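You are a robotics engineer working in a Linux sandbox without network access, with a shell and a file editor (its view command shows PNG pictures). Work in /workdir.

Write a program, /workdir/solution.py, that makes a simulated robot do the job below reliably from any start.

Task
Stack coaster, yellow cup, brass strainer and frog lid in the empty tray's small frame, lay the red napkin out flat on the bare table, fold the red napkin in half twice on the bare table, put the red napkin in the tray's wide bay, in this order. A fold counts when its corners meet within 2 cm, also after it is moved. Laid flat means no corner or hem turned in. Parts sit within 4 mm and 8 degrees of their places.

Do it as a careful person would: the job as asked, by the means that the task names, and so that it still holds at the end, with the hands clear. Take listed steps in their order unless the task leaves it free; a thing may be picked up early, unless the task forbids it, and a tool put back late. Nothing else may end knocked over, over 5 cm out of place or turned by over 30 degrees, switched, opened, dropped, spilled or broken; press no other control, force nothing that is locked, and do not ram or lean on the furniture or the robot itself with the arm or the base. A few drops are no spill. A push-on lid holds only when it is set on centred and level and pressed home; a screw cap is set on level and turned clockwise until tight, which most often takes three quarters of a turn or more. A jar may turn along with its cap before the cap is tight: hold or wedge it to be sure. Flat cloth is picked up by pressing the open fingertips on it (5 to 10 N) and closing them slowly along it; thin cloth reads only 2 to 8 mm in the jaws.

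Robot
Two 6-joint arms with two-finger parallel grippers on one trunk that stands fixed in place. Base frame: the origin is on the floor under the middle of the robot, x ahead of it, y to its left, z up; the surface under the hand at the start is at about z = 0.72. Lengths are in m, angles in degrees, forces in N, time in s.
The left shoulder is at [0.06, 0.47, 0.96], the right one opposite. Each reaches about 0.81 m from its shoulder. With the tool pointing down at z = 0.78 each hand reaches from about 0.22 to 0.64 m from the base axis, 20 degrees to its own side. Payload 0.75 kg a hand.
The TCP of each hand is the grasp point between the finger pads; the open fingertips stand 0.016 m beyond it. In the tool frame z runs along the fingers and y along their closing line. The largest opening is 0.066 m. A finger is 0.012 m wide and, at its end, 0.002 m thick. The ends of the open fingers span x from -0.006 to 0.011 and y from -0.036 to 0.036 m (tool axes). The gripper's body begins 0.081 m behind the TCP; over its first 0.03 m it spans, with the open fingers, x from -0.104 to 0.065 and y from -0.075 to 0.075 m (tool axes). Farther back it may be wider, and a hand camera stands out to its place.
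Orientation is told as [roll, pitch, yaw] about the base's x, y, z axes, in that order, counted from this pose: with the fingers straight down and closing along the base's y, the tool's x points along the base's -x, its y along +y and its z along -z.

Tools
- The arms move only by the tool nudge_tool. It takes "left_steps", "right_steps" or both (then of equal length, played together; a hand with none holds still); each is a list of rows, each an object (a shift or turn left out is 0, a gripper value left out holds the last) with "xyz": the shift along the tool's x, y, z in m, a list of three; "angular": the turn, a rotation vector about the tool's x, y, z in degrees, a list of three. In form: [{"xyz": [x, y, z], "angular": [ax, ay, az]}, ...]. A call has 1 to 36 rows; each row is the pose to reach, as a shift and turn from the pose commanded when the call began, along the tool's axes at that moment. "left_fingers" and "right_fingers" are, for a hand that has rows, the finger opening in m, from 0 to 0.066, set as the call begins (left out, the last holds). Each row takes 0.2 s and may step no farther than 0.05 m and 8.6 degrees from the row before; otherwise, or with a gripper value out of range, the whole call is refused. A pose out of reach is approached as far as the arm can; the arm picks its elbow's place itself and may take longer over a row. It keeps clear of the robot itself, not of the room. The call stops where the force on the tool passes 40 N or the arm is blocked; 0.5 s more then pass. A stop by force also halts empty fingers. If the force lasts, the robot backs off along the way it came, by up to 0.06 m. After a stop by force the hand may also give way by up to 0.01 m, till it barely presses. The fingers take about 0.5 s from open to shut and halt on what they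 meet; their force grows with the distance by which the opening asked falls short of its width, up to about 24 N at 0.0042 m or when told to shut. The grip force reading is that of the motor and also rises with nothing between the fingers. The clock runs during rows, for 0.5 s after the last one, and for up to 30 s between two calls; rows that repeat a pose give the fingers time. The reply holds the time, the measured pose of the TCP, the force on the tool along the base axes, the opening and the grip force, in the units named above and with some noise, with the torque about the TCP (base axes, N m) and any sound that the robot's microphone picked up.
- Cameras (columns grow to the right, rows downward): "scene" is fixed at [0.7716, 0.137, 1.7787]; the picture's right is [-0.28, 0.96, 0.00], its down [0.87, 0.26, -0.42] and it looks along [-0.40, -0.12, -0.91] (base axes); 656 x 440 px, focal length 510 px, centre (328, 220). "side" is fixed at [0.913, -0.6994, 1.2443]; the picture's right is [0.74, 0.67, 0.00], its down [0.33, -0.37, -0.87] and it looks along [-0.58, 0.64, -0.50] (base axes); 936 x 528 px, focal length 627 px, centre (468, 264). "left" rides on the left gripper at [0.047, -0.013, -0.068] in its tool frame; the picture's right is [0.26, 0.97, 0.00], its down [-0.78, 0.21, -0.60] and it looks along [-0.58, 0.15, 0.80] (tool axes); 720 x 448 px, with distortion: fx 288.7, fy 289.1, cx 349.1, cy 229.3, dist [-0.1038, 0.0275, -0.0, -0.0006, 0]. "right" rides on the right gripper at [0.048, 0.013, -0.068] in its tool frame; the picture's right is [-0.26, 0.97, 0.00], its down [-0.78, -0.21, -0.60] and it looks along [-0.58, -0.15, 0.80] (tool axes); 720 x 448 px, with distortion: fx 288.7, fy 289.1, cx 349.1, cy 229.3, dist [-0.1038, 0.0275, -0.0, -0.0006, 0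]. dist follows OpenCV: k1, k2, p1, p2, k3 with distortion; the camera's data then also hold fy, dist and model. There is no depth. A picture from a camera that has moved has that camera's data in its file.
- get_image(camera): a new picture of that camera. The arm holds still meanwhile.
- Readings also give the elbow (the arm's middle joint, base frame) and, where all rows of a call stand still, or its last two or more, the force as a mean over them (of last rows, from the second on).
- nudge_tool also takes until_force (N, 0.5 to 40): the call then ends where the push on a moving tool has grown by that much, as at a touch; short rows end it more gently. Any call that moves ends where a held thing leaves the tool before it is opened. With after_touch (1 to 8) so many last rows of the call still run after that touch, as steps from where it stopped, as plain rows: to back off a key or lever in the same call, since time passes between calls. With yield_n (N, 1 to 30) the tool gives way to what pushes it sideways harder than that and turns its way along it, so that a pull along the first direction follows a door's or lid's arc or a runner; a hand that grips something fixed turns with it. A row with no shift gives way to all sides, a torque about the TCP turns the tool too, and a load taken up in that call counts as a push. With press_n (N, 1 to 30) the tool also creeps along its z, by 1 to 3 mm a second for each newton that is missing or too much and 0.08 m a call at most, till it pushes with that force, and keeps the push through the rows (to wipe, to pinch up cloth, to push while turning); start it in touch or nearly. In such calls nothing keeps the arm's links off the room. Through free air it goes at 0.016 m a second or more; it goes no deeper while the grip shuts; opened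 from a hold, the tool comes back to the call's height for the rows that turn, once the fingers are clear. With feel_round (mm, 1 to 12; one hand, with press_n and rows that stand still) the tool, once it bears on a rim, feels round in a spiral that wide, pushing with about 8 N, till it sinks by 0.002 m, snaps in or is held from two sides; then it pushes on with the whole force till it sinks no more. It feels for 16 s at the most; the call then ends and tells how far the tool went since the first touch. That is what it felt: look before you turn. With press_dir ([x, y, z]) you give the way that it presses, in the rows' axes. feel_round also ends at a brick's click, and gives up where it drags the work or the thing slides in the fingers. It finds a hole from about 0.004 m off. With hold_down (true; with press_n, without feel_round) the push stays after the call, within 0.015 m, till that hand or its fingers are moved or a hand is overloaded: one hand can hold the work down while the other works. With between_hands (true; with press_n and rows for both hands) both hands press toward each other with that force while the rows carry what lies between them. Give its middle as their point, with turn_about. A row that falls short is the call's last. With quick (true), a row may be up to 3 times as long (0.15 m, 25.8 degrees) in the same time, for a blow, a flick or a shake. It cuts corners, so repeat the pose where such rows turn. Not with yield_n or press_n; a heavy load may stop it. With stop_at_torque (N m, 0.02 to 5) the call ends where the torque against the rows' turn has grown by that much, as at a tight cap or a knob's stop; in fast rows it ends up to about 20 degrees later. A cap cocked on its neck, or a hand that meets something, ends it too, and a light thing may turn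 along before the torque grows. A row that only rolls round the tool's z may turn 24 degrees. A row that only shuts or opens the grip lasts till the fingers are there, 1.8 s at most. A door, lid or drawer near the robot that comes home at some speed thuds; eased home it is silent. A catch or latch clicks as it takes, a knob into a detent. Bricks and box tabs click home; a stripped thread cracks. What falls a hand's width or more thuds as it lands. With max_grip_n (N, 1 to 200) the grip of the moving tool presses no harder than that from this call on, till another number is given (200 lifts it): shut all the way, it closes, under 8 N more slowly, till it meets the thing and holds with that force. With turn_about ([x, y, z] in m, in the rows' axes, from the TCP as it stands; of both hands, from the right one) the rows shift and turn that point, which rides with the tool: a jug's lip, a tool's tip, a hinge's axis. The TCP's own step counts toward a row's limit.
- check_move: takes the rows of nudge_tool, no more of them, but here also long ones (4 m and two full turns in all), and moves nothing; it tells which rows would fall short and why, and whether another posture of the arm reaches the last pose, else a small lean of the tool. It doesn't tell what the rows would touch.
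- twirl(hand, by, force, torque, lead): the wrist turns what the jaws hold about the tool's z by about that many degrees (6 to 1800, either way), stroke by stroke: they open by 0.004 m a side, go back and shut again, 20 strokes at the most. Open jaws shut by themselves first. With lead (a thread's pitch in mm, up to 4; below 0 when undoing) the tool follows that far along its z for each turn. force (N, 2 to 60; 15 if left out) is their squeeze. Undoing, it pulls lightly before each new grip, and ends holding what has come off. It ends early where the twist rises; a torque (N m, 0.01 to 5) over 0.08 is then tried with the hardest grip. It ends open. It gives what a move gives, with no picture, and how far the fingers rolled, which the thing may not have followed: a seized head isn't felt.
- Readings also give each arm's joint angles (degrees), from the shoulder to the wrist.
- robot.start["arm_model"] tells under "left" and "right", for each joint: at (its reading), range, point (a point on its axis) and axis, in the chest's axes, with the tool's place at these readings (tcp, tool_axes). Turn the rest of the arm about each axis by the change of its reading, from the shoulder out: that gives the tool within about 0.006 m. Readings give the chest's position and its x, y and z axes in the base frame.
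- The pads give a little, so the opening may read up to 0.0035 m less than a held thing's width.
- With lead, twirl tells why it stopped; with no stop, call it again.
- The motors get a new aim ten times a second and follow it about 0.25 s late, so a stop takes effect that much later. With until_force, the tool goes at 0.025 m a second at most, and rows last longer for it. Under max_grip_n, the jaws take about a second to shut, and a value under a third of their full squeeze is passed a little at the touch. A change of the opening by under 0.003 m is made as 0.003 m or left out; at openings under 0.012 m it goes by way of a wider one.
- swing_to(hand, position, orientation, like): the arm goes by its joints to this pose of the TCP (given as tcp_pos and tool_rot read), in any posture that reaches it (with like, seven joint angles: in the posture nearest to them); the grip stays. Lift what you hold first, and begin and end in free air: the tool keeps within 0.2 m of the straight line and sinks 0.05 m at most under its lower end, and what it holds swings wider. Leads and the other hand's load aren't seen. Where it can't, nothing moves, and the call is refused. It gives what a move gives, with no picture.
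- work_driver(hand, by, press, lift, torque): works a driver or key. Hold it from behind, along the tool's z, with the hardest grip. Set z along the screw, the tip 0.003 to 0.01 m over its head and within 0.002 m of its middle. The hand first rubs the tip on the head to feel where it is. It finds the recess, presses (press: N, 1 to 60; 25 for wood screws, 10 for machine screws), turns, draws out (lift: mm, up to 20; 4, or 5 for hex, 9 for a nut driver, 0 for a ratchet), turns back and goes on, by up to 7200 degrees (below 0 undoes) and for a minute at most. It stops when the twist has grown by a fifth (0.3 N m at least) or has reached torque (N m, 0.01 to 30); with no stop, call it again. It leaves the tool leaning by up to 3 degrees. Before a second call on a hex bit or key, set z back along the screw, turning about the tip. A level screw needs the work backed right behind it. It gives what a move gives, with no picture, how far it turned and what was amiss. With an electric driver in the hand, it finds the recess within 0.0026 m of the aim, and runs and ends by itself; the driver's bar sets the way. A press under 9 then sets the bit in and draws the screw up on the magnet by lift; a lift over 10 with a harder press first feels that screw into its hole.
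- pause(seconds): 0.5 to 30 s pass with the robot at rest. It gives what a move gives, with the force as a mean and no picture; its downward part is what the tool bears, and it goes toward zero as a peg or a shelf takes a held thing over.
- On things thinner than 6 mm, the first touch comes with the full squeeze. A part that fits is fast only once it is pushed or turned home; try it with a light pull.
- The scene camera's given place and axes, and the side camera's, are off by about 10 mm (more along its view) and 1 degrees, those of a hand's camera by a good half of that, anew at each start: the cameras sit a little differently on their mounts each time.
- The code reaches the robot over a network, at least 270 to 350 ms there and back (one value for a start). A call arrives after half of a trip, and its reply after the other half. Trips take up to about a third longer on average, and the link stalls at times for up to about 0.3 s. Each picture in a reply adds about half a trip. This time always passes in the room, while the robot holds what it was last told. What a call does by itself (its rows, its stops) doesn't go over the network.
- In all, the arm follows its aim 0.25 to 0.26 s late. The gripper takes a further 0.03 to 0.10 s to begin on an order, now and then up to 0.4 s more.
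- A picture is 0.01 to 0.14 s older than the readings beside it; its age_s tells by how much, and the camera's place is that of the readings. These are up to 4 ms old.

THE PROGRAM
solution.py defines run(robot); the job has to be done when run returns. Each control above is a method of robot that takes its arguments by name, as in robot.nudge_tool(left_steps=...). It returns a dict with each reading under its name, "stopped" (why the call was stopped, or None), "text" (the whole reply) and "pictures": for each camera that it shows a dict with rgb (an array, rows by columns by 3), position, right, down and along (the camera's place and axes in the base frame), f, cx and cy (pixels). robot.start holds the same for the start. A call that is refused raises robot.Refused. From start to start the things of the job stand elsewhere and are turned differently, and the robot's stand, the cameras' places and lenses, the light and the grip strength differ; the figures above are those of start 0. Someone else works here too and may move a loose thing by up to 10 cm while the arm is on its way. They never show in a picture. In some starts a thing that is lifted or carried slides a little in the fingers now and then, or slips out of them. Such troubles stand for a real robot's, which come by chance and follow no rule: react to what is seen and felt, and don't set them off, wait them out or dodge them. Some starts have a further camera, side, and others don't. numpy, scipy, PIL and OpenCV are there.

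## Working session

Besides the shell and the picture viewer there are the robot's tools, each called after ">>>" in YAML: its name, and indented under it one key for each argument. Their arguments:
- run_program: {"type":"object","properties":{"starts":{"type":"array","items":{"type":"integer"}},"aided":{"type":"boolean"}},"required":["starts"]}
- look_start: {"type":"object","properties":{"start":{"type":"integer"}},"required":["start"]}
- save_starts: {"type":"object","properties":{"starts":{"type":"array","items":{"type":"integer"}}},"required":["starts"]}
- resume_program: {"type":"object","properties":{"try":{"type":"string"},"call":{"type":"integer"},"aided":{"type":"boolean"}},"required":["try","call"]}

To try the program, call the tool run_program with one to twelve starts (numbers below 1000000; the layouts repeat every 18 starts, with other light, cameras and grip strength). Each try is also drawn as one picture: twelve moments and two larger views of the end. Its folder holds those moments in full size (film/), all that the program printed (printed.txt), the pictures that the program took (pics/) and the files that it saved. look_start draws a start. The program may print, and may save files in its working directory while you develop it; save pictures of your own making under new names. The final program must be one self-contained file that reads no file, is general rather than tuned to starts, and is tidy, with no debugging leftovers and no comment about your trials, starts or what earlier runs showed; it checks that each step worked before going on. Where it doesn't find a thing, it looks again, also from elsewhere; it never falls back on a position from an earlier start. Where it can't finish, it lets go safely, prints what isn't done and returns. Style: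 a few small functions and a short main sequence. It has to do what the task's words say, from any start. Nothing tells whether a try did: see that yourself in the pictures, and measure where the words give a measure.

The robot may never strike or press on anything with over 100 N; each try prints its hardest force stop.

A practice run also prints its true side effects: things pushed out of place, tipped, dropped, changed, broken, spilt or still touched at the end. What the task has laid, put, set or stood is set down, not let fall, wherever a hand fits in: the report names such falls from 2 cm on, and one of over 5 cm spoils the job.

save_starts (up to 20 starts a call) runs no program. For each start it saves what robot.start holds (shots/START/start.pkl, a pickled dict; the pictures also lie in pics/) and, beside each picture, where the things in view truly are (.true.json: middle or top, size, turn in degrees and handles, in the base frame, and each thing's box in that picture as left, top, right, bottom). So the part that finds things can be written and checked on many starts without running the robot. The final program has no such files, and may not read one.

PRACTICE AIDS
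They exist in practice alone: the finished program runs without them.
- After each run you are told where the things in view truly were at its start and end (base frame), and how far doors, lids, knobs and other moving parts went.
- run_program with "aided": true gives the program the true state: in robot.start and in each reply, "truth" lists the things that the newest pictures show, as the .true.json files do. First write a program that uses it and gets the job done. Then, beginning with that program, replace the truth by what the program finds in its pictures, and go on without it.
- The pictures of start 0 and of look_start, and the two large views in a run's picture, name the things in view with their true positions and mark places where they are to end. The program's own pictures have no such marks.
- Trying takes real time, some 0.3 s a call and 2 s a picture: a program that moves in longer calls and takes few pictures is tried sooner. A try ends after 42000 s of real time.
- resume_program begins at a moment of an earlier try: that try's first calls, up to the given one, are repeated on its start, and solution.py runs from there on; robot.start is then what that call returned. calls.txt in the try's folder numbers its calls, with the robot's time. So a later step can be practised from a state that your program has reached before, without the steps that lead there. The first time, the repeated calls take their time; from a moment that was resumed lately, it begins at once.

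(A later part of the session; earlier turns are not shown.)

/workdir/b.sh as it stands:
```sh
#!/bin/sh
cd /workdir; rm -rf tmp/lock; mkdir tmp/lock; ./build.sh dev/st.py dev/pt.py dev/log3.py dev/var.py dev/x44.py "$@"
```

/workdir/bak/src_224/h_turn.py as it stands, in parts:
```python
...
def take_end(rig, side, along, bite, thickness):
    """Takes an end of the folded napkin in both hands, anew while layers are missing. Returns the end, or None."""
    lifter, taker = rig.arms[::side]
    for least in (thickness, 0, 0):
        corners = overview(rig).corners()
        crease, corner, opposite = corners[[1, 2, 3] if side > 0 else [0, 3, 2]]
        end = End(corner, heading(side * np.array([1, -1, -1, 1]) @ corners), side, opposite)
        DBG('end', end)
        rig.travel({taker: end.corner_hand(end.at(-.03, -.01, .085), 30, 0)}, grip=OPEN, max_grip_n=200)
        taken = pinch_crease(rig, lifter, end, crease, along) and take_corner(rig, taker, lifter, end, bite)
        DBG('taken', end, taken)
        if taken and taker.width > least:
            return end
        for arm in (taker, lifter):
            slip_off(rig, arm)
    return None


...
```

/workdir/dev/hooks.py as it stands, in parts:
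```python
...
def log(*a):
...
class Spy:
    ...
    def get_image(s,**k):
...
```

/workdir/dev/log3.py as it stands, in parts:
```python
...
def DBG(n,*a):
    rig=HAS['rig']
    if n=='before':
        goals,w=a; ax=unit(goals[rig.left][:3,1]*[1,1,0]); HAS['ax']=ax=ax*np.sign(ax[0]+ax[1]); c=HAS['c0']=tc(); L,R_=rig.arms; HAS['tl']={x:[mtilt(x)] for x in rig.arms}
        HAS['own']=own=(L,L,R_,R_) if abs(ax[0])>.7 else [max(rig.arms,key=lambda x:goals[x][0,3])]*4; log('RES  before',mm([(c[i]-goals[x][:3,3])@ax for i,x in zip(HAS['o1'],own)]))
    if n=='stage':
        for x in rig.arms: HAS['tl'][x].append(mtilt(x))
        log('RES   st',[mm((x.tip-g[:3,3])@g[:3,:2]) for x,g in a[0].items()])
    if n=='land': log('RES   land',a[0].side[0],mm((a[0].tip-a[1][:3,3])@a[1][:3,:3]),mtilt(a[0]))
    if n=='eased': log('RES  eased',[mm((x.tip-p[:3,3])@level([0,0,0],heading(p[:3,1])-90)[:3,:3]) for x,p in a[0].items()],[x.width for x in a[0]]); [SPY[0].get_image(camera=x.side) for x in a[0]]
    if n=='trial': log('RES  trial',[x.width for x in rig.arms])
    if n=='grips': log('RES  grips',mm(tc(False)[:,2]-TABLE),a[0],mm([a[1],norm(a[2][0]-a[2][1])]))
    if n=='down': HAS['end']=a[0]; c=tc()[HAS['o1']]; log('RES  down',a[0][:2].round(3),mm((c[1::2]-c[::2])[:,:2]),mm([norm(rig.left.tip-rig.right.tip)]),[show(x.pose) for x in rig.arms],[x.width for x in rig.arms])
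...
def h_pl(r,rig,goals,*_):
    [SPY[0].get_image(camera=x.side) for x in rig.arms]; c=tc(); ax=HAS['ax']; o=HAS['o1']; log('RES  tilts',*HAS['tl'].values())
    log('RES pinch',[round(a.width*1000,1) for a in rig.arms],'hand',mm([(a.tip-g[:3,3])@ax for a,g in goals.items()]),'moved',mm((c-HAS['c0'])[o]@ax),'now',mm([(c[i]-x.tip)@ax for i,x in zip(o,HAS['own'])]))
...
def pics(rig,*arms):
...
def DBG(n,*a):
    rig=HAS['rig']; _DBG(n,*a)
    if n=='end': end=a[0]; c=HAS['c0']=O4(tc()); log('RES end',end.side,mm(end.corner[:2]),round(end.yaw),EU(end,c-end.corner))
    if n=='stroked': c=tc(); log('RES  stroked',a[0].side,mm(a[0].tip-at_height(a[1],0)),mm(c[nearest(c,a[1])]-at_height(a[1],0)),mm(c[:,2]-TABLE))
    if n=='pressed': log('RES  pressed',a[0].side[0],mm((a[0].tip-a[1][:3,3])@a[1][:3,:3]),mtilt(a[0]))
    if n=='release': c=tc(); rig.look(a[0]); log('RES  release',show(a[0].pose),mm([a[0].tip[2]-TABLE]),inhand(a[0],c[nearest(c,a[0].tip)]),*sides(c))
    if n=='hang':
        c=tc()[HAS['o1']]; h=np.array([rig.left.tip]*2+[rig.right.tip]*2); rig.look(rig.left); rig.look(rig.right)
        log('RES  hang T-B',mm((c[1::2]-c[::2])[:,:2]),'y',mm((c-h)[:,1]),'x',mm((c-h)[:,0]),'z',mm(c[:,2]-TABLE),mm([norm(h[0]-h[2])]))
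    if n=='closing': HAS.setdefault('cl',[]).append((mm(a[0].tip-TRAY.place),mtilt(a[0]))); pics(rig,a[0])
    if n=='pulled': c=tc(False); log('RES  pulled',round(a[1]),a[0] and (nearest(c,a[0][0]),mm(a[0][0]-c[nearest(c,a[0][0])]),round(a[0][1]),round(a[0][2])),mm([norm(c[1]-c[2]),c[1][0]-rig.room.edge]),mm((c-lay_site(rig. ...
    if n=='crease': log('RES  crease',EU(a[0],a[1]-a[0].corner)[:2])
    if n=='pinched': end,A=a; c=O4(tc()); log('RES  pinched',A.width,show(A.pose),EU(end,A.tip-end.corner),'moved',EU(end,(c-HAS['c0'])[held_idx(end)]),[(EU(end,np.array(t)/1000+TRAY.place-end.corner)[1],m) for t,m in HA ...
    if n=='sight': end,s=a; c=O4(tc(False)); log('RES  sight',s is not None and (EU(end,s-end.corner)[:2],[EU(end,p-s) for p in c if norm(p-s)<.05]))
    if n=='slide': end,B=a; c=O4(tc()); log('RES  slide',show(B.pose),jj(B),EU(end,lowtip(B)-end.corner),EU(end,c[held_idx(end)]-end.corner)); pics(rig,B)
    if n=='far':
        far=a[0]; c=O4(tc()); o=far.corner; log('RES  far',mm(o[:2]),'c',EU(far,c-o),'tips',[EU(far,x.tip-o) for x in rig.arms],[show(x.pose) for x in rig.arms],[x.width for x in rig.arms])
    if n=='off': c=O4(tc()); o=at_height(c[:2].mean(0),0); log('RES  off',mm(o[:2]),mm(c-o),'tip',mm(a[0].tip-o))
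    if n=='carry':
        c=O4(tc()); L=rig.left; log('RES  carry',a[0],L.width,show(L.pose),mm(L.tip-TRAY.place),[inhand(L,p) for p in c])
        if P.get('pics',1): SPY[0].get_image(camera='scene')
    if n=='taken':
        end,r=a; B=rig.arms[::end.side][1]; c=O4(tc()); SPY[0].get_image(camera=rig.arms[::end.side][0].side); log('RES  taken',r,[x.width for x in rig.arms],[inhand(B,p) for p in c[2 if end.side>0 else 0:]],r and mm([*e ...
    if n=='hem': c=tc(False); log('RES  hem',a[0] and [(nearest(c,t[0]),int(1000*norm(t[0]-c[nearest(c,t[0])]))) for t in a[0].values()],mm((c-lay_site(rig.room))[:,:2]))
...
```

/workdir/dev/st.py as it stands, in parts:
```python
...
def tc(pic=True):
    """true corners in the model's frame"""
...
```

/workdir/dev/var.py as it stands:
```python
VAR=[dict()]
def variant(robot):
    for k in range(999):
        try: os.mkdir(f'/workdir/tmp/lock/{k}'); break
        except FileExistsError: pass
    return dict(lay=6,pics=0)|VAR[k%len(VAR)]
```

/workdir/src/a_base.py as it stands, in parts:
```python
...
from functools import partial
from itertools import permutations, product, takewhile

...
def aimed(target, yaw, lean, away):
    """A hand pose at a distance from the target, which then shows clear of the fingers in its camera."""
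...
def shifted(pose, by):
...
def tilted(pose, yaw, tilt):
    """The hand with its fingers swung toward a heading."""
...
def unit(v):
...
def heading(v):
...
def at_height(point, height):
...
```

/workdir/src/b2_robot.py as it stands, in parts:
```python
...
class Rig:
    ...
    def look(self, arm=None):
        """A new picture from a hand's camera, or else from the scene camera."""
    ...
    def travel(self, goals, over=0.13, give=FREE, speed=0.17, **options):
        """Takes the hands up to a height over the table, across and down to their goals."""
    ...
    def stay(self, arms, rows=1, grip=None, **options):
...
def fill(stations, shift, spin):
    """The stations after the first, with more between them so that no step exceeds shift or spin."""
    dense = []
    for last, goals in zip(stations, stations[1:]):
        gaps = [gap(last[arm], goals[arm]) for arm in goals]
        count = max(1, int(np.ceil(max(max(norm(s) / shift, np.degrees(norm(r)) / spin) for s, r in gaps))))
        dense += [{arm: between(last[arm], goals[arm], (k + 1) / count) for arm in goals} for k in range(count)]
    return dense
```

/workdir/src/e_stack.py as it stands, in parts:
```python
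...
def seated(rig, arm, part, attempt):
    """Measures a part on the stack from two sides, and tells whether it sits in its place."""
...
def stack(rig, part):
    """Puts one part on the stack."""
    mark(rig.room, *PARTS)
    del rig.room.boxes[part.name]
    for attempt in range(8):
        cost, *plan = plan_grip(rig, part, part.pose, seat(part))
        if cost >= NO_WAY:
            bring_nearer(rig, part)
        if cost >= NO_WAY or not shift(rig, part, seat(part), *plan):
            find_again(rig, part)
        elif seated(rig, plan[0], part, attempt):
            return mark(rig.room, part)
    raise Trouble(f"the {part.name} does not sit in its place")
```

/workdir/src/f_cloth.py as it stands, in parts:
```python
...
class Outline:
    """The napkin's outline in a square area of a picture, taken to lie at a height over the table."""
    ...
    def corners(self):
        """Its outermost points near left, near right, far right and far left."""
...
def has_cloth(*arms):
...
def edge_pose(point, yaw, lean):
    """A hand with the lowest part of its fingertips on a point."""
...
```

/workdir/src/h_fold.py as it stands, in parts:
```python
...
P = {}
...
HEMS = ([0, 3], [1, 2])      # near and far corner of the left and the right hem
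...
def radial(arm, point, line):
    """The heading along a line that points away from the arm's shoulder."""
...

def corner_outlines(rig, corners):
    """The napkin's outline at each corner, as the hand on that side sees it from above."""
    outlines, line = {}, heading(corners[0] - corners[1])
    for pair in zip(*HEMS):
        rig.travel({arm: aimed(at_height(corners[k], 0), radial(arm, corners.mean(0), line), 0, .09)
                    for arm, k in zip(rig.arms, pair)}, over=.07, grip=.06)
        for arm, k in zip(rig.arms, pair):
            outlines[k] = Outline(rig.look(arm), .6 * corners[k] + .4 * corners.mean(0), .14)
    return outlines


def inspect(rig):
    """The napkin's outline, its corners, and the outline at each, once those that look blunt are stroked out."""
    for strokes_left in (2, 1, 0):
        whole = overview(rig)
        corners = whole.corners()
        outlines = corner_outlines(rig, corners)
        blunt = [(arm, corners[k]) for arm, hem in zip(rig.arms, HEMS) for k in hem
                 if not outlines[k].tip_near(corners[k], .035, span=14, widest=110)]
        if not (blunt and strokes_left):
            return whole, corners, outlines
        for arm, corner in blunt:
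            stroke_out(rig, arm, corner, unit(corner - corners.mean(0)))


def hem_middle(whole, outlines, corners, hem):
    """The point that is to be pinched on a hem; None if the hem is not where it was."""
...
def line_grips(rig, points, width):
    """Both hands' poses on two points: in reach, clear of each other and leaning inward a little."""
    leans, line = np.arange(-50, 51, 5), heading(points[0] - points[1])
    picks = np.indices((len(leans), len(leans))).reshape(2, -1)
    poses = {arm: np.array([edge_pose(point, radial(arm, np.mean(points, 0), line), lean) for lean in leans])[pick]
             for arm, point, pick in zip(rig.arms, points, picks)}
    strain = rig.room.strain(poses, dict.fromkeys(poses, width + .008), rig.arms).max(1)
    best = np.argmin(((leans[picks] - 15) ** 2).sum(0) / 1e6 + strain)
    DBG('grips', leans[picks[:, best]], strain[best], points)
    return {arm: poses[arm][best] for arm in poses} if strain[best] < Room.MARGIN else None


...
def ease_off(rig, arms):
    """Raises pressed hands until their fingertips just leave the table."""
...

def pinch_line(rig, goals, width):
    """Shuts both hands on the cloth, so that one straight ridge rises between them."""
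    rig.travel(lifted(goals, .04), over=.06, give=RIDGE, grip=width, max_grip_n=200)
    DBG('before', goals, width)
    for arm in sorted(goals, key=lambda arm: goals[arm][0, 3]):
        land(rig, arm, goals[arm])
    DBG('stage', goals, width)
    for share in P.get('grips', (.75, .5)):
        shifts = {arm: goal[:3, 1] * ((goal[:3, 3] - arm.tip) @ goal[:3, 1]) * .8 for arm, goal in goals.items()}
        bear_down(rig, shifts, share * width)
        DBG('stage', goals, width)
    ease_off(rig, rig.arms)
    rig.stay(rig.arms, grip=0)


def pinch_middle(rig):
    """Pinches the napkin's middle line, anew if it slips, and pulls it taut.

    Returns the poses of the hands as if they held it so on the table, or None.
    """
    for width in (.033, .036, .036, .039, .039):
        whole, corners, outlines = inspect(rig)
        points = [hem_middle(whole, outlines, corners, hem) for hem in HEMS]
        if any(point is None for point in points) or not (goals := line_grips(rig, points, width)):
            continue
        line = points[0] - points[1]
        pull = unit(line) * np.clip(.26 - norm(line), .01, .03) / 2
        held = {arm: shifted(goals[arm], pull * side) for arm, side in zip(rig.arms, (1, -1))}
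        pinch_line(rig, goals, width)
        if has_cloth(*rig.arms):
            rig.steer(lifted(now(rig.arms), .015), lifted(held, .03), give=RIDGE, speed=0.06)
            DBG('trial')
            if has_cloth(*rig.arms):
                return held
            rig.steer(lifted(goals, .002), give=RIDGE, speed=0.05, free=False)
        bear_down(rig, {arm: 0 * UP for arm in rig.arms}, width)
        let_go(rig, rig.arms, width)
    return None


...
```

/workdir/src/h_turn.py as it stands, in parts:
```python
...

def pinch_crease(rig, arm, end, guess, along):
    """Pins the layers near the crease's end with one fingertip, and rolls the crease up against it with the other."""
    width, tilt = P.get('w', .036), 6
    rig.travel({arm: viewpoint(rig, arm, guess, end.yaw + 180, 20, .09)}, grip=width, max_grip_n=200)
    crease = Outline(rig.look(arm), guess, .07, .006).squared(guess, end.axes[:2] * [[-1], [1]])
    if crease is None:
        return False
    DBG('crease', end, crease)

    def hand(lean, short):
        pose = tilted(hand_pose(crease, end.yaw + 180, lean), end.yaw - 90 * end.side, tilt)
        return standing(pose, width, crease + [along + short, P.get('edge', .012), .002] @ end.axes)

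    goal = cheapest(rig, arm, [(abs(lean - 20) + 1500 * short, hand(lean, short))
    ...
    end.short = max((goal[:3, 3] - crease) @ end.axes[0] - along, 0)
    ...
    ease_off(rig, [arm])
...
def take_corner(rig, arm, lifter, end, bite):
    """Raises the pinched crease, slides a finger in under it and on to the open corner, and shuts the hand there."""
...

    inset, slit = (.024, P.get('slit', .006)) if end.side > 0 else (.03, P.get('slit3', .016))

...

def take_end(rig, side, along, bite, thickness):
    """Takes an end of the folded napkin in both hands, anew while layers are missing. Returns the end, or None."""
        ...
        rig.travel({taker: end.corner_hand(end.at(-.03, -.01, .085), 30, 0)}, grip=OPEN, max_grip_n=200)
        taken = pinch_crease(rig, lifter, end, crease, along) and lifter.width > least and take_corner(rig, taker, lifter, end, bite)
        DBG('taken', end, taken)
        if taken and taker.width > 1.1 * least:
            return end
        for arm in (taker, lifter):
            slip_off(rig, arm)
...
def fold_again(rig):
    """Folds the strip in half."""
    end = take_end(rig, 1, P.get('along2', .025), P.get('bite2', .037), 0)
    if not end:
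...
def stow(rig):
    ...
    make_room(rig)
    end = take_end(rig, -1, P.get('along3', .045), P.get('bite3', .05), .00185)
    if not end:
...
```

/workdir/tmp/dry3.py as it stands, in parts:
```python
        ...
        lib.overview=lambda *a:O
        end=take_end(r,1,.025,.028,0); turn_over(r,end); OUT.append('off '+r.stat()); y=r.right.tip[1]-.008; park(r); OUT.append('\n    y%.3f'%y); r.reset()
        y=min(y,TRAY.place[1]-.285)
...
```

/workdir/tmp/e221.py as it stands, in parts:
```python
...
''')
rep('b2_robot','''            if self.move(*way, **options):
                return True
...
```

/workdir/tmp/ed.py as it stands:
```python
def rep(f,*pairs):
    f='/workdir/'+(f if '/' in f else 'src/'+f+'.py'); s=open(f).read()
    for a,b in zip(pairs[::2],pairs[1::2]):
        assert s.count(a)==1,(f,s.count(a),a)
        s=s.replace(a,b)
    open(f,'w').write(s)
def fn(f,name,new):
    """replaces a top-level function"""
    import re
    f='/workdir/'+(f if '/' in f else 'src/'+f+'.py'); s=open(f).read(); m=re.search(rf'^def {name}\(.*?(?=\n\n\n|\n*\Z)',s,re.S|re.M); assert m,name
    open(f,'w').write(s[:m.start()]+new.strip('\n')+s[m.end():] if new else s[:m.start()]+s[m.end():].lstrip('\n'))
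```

View /workdir/tmp/v.png

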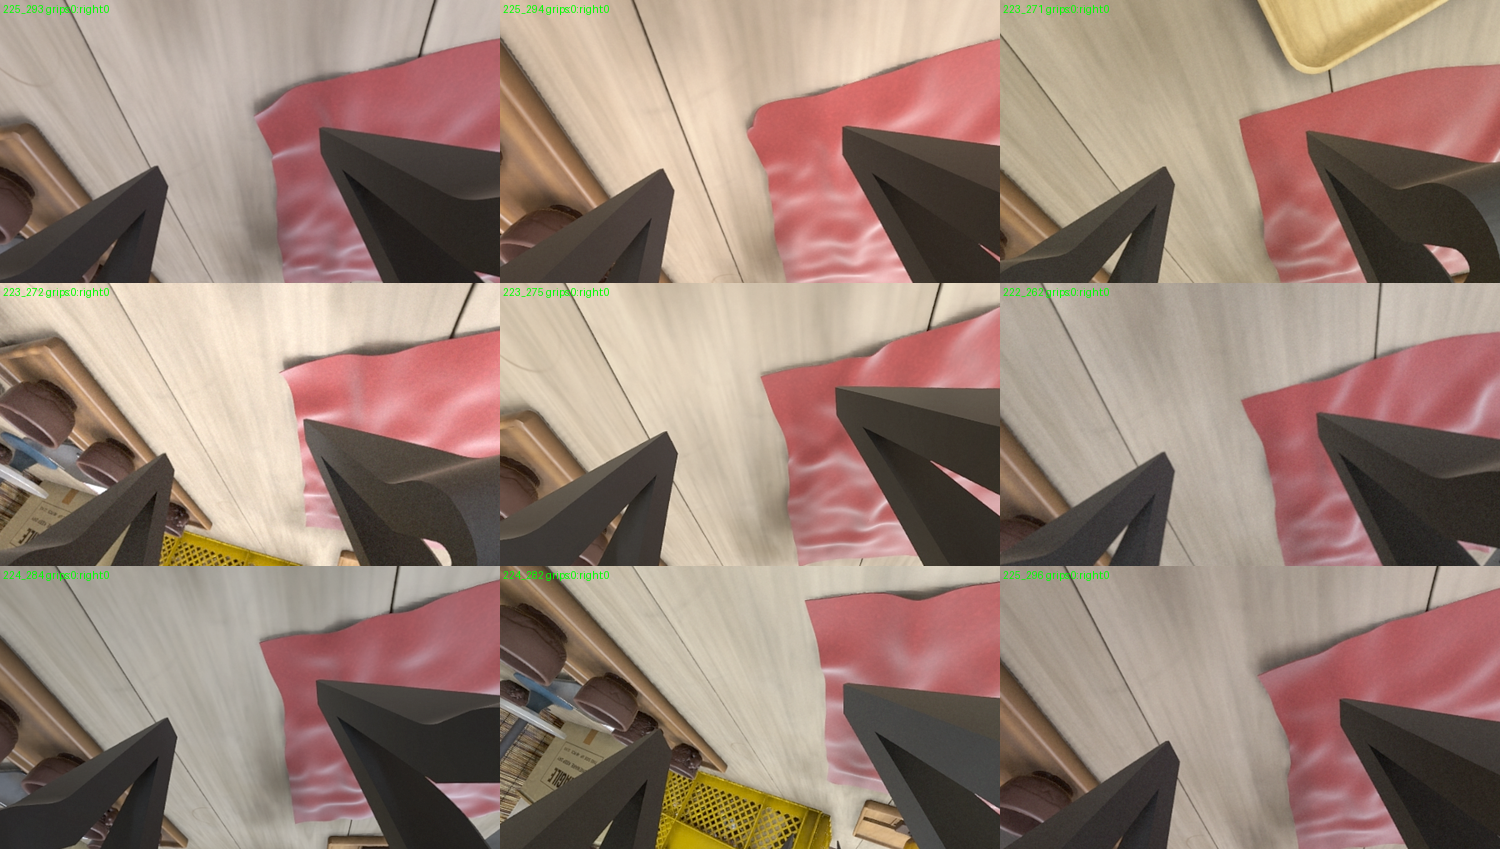

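```bash
cd /workdir/tmp; cp -r ../src ../bak/src_225; cat > e1.py <<'EOF'
from ed import *
rep('e_stack','''    for attempt in range(8):
        cost, *plan''','''    put_down = count()
    for attempt in range(10):
        cost, *plan''',"elif seated(rig, plan[0], part, attempt):","elif seated(rig, plan[0], part, next(put_down)):")
rep('a_base','from itertools import ','from itertools import count, ')
rep('b2_robot',"        count = max(1,","        steps = max(1,","(k + 1) / count) for arm in goals} for k in range(count)]","(k + 1) / steps) for arm in goals} for k in range(steps)]")
fn('h_fold','corner_outlines','''def corner_outlines(rig, corners, hems):
    """The napkin's outline at both ends of each hand's hem, as that hand sees it from above."""
    outlines, line = {}, heading(corners[0] - corners[1])
    for ends in zip(*hems.values()):
        rig.travel({arm: aimed(at_height(corners[k], 0), radial(arm, corners.mean(0), line), 0, .09)
                    for arm, k in zip(hems, ends)}, over=.07, grip=.06)
        for arm, k in zip(hems, ends):
            outlines[k] = Outline(rig.look(arm), .6 * corners[k] + .4 * corners.mean(0), .14)
    return outlines
''')
rep('h_fold',"outlines = corner_outlines(rig, corners)","outlines = corner_outlines(rig, corners, dict(zip(rig.arms, HEMS)))",
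"[edge_pose(point, radial(arm, np.mean(points, 0), line), lean) for lean in leans]","[tilted(edge_pose(point, radial(arm, np.mean(points, 0), line), lean), line - 90, P.get('bias', 0)) for lean in leans]",
"((leans[picks] - 15) ** 2).sum(0) / 1e6","((np.abs(leans - 2.5) - 12.5) ** 2 + 30 * (leans < 0))[picks].sum(0) / 1e6",
'''    ease_off(rig, rig.arms)
    rig.stay(rig.arms, grip=0)
''','''    ease_off(rig, goals)
    rig.stay(goals, grip=0)
''',"    for width in (.033, .036, .036, .039, .039):","    for width in (.033, .036, .039):",
'''        pinch_line(rig, goals, width)
''','''        pinch_line(rig, goals, width)
        for wider, (arm, hem, point) in product((.003, .006, .003), zip(rig.arms, HEMS, points)):
            if not has_cloth(arm):
                moved = hem_middle(whole, corner_outlines(rig, corners, {arm: hem}), corners, hem)
                if moved is not None:
                    pinch_line(rig, {arm: shifted(goals[arm], moved - point)}, width + wider)
''')
rep('h_turn',"def pinch_crease(rig, arm, end, guess, along):","def pinch_crease(rig, arm, end, guess, along, tilt):","    width, tilt = P.get('w', .036), 6\n","    width = .036\n",
"def take_end(rig, side, along, bite, thickness):","def take_end(rig, side, along, bite, tilt, thickness):",
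"crease, along) and lifter.width > least and take_corner(","crease, along, tilt) and take_corner(",
"taker.width > 1.1 * least:\n            return end\n","taker.width > least:\n            return end\n        tilt = np.clip(tilt + (2 if has_cloth(lifter) else -3), 4, 12)\n",
"P.get('bite2', .037), 0)","P.get('bite2', .037), P.get('tilt2', 6), 0)","P.get('bite3', .05), .00185)","P.get('bite3', .05), P.get('tilt3', 9), .00205)","P.get('slit3', .016)","P.get('slit3', .03)")
s=open('../dev/log3.py').read()
s=s.replace("ax=unit(goals[rig.left][:3,1]*[1,1,0])","ax=unit(list(goals.values())[0][:3,1]*[1,1,0])").replace("(c[i]-goals[x][:3,3])@ax","(c[i]-goals.get(x,x.pose)[:3,3])@ax")
s=s.replace("own=(L,L,R_,R_) if abs(ax[0])>.7 else [max(rig.arms,key=lambda x:goals[x][0,3])]*4","own=(L,L,R_,R_)").replace("; [SPY[0].get_image(camera=x.side) for x in a[0]]","; pics(rig,*a[0])").replace("    [SPY[0].get_image(camera=x.side) for x in rig.arms]; c=tc()","    c=tc()").replace("; rig.look(rig.left); rig.look(rig.right)","").replace("c=tc(); rig.look(a[0]); log('RES  release'","c=tc(); log('RES  release'")
open('../dev/log3.py','w').write(s)
s=open('../dev/var.py').read().split('\n'); s[0]="VAR=[dict(bias=.6,tilt3=9),dict(bias=1.2,tilt3=11,tilt2=7.5),dict(bias=.6,tilt3=8,slit3=.04)]"; open('../dev/var.py','w').write('\n'.join(s))
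s=open('dry3.py').read().replace("take_end(r,1,.025,.028,0)","take_end(r,1,.025,.037,6,0)"); open('dry3.py','w').write(s)
EOF
python3 e1.py; cd ..; grep -n "count" src/*.py | cut -c1-120; P='dict(slit3=.04)' python3 tmp/dry3.py 0 9 12 6 | cut -c1-400; ./b.sh
```

```text
src/a_base.py:11:from itertools import count, permutations, product, takewhile
src/b1_room.py:83:        for count in range(50):
src/b1_room.py:89:            change = change + step / max(1, norm(step) / (0.7 * 0.9 ** count))
src/d_survey.py:17:    sizes = np.bincount(labels[labels > 0], minlength=1)
src/e_stack.py:200:    put_down = count()
0 [0.33  0.027] | pin hd-90 t21>-74 | sli hd-22 t55>110 | sli | sli | sli | no clear way for the arms103/32/59 S9
9 [ 0.305 -0.073] | pin hd-90 t45>-84 | sli hd-39 t55>108 | sli | sli | sli | far | far | far | far | off | 
    y0.021 | pin hd-270 t13>48 | sli hd19 t50>-109 | sli | sli | sli | up | lay | lay | lay | off
12 [0.373 0.12 ] | pin hd-90 t21>-74 | sli hd-47 t60>95 | sli | sli | sli | far | far | far | far | off | 
    y0.074 | pin hd90 t22>67 | sli hd47 t58>-92 | sli | sli | sli | up | lay | lay | lay | off
6 [0.33  0.024] | pin hd-90 t21>-74 | sli hd-39 t55>108 | sli | sli | sli | far | far | far | far | off | 
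    y0.033 | pin hd90 t22>67 | sli hd24 t65>-121 | sli | sli | sli | up | lay | lay | lay | off
2262 solution.py
```

```bash
cd /workdir; sed -i 's/for count in range(50)/for round_ in range(50)/; s/0.9 \*\* count/0.9 ** round_/' src/b1_room.py; sed -n 8,95p src/b1_room.py; cat tmp/dry.py
```

```text
               for side in (-1, 1)]
    rail = [(x, y, -.11, .017, 0) for x in (-.015, .015) for y in (-.06, -.03, 0, .03, .06)]
    camera = [(x, y, -.093, .016, 0) for x in (.04, .053) for y in (-.012, .012)]
    rest = [(-.05, 0, -.125, .025, 0), (-.085, 0, -.125, .028, 0), (-.085, 0, -.15, .025, 0),
            (0, 0, -.15, .04, 0), (0, 0, -.19, .04, 0)]
    return np.array(fingers + rail + camera + rest)


class Room:
    """What the arms must keep clear of, and how far poses fail to."""

    BALLS = hand_balls()
    RADII = np.r_[BALLS[:, 3], [.04] * 5]
    MARGIN = 0.007

    def __init__(self):
        self.boxes, self.edge = {}, None
        self.put("platform", [-.04, 0, .81], [.218, .62, .05])

    def put(self, name, middle, half, yaw=0.0):
        self.boxes[name] = (level(middle, yaw), np.array(half))

    def top_near(self, point, radius):
        """The height of the tallest thing on the table within a radius of a point."""
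        return max([TABLE] + [pose[2, 3] + half[2] for pose, half in self.boxes.values() if norm(
            np.maximum(np.abs((point - pose[:3, 3]) @ pose[:3, :2]) - half[:2], 0)) <= radius])

    def bare(self, points, margin):
        """Whether all points lie on the bare table, with a margin to its edge and to the things on it."""
        return all(point[0] > self.edge + margin and self.top_near(point, margin) == TABLE for point in points)

    def arm_strain(self, arm, poses, width, stretch=0):
        """For a stack of poses: the centres of the arm's balls, and by how much each limit is passed."""
        elbow, wrist, angles = arm.posture(poses)
        local = self.BALLS[:, :3] + np.outer(self.BALLS[:, 4], [0, width / 2, 0])
        hand = np.einsum("nij,kj->nki", poses[:, :3, :3], local) + poses[:, None, :3, 3]
        balls = np.hstack([hand, wrist[:, None] + (elbow - wrist)[:, None] * np.linspace(0, 1, 5)[:, None]])
        out, rise = norm((wrist - arm.shoulder)[:, None, :2]), wrist[:, 2:] - arm.shoulder[2]
        span = np.hypot(out, rise)
        down, aside = angles[:, 1:2] * np.cos(np.radians(angles[:, :1])), angles[:, 1:2] * np.sin(np.radians(angles[:, :1]))
        over = [span - 0.57 - stretch, 0.2 - span, (np.abs(angles[:, 1:]) - [118, 162]) / 500, (29 - down - np.hypot(aside, 10)) / 500,
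                np.hypot(out - 0.302, np.minimum(rise - 0.047, 0)) - 0.294, (TABLE + self.MARGIN + self.RADII - balls[..., 2])[:, 6:]]
        for pose, half in self.boxes.values():
            beyond = np.abs((balls - pose[:3, 3]) @ pose[:3, :3]) - half
            over.append(self.RADII + self.MARGIN - norm(np.maximum(beyond, 0)) - np.minimum(beyond.max(-1), 0))
        return balls, np.hstack(over)

    def strain(self, poses, widths, moving):
        """By how much the moving arms pass each limit, for stacks of poses of one or both arms."""
        parts = [self.arm_strain(arm, poses[arm], widths[arm]) for arm in poses]
        over = [part[1] for arm, part in zip(poses, parts) if arm in moving]
        if len(parts) == 2:
            apart = norm(parts[0][0][:, :, None] - parts[1][0][:, None]) - self.RADII - self.RADII[:, None]
            over.append((3 * self.MARGIN - apart.min(-1)) / 2)
        return np.maximum(np.hstack(over), 0)

    def ease(self, goals, widths, give, change=None):
        """Poses near the goals that pass no limit, the change that leads to them and the strain left.

        give tells, for each arm that may yield, how readily it does: the shift, then the turns
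        about its heading, its closing line and the vertical.
        """
        scale = np.concatenate([np.r_[[g[0]] * 3, np.radians(g[1:])] for g in give.values()])
        last = np.zeros(len(scale)) if change is None else change
        change, probes = last, np.vstack([np.zeros(len(scale)), np.eye(len(scale)) * 0.01])

        def varied(changes):
            poses = {arm: np.repeat(goal[None], len(changes), 0) for arm, goal in goals.items()}
            for arm, part in zip(give, np.split(changes * scale, len(give), 1)):
                axes = level([0, 0, 0], heading(goals[arm][:3, 1]) - 90)[:3, :3]
                tilt, spin = (Rotation.from_rotvec(part[:, 3:] * share @ axes.T) for share in ([1, 1, 0], [0, 0, 1]))
                poses[arm][:, :3, :3] = (spin * tilt).as_matrix() @ goals[arm][:3, :3]
                poses[arm][:, :3, 3] += part[:, :3]
            return poses

        for round_ in range(50):
            over = self.strain(varied(change + probes), widths, give) / 0.001
            slope = (over[1:] - over[0]) / 0.01
            step = np.linalg.solve(slope @ slope.T + np.eye(len(scale)), -slope @ over[0] - change + 0.5 * last)
            if norm(step) < 0.01:
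                break
            change = change + step / max(1, norm(step) / (0.7 * 0.9 ** round_))
        poses = varied(change[None])
        return {arm: poses[arm][0] for arm in give}, change, self.strain(poses, widths, give).max()
import sys,os; sys.path.insert(0,'tmp')
from lib import *
class Dry(Rig):
    def __init__(s,n):
        Rig.__init__(s,Fake(startof(n))); T=truth(n); s.reset()
        for k,th in NAMES.items():
            th.put(level([*T[k]['centre'][:2],TABLE],wrap(T[k]['yaw']+90,90 if th is DISH else 180)))
        mark(s.room,TRAY,DISH); s.room.edge=TRAY.place[0]-.128; s.room.put('crate',at_height(TRAY.place+[.344,.231,0],.155),[.203,.203,.158])
    def reset(s): s.j4=s.j6=s.miss=s.worst=0; s.j5=99
    def stat(s):
        r=f"{s.j4:.0f}/{s.j5:.0f}/{s.j6:.0f}"+(f" MISS{s.miss*1000:.0f}" if s.miss>.002 else '')+(f" S{s.worst*1000:.0f}" if s.worst>.003 else ''); s.reset(); return r
    def ease(s,*a,**k):
        e,w=Rig.ease(s,*a,**k)
        if not any(a[1]): return e,w
        s.worst=max(s.worst,w)
        if w>.003 and not k.get('alone') and os.environ.get('V'):
            for i,g in enumerate(e):
                G={**now(s.arms),**g}; P={x:p[None] for x,p in G.items()}; W={x:x.width for x in G}; t=s.room.strain(P,W,G)[0]
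                if t.max()>.003:
                    nb=len(Room.RADII); names=['span','near','bend','roll','wedge','elbow']+['table']*(nb-6)+[f'{b}{j}' for b in s.room.boxes for j in range(nb)]
                    names=[x.side[0]+':'+n for x in G for n in names]+[f'arms{j}' for j in range(nb)]
                    print('   ',i,len(e),[(names[j],round(t[j]*1000)) for j in np.argsort(-t)[:3]],[(p[:3,3].round(3).tolist(),round(heading(p[:3,1])-90),round(np.degrees(np.arccos(-p[2,2]))),round(heading(p[:3,2]))) for p in G.values()])
        return e,w
    def move(s,*st,speed=.14,grip=None,**k):
        for g in fill([now(st[0]),*st],.02,4):
            for a,p in g.items():
                a.joints,m=a.solve(p,a.joints); d=np.degrees(a.joints); s.miss=max(s.miss,m); s.j4=max(s.j4,abs(d[3])); s.j5=min(s.j5,d[4]); s.j6=max(s.j6,abs(d[5]))
                if grip is not None: a.width=max(grip,.003)
        return True
    def stay(s,arms,rows=1,grip=None,**k):
        for a in arms:
            if grip is not None: a.width=.053 if k.get('max_grip_n')==22 else max(grip,.003)
    def look(s,arm=None): return None
    def send(s,rows,grip,o): s.stay(list(rows),grip=grip)
def still_there(*a): return True
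def in_hand(*a): pass
if __name__=='__main__':
  import lib; lib.still_there=still_there; lib.in_hand=in_hand
  for n in map(int,sys.argv[1:] or range(18)):
    r=Dry(n); o=[]
    try:
        park(r); tour(r); o.append('tour '+r.stat()); mark(r.room,*PARTS)
        for p in PARTS:
            del r.room.boxes[p.name]; c,*plan=plan_grip(r,p,p.pose,seat(p))
            if c>=NO_WAY: o.append(p.name[:3]+' NOWAY'); p.put(seat(p))
            else: shift(r,p,seat(p),*plan); o.append(f"{p.name[:3]} {plan[0].side[0]}{plan[1]},{plan[2]:.0f},{plan[3]:.0f} "+r.stat())
            mark(r.room,p)
        park(r); r.reset()
        class O: middle=DISH.place
        lib.overview=lambda *a:O; draw_out(r,lay_site(r.room)); o.append('draw '+r.stat()+str(r.right.tip[:2].round(2)))
    except Trouble as e: o.append(str(e)+r.stat())
    print(n,' | '.join(o))
```

```bash
cd /workdir; V=1 python3 tmp/dry3.py 0 1 2 3 4 5 7 8 11 13 14 15 16 17 | grep -E "^ +[0-9]+ [0-9]+ \[|no clear| S[0-9]" | cut -c1-200 | head -30
```

```text
    2 6 [('l:platform25', 9), ('l:span', 2), ('l:platform24', 1)] [([0.34, -0.197, 0.763], -56, 56, -42), ([0.447, -0.192, 0.762], 0, 54, 78)]
0 [0.33  0.027] | pin hd-90 t21>-74 | sli hd-22 t55>110 | sli | sli | sli | no clear way for the arms103/32/59 S9
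    2 6 [('l:platform25', 5), ('l:span', 2), ('r:lid27', 0)] [([0.339, -0.196, 0.764], -54, 55, -42), ([0.447, -0.192, 0.762], 0, 54, 78)]
17 [0.33  0.041] | pin hd-90 t21>-74 | sli hd-47 t60>95 | sli | sli | sli | far S5 | far | far | far | off | 
```

```bash
cd /workdir; sed -i 's/self.put("platform", \[-.04, 0, .81\], \[.218, .62, .05\])/self.put("platform", [-.04, 0, .805], [.218, .62, .046])/' src/b1_room.py; V=1 python3 tmp/dry3.py 0 17 9 10 | grep -E "^ +[0-9]+ [0-9]+ \[|no clear| S[0-9]" | cut -c1-200; ./b.sh
```

```text
2262 solution.py
```

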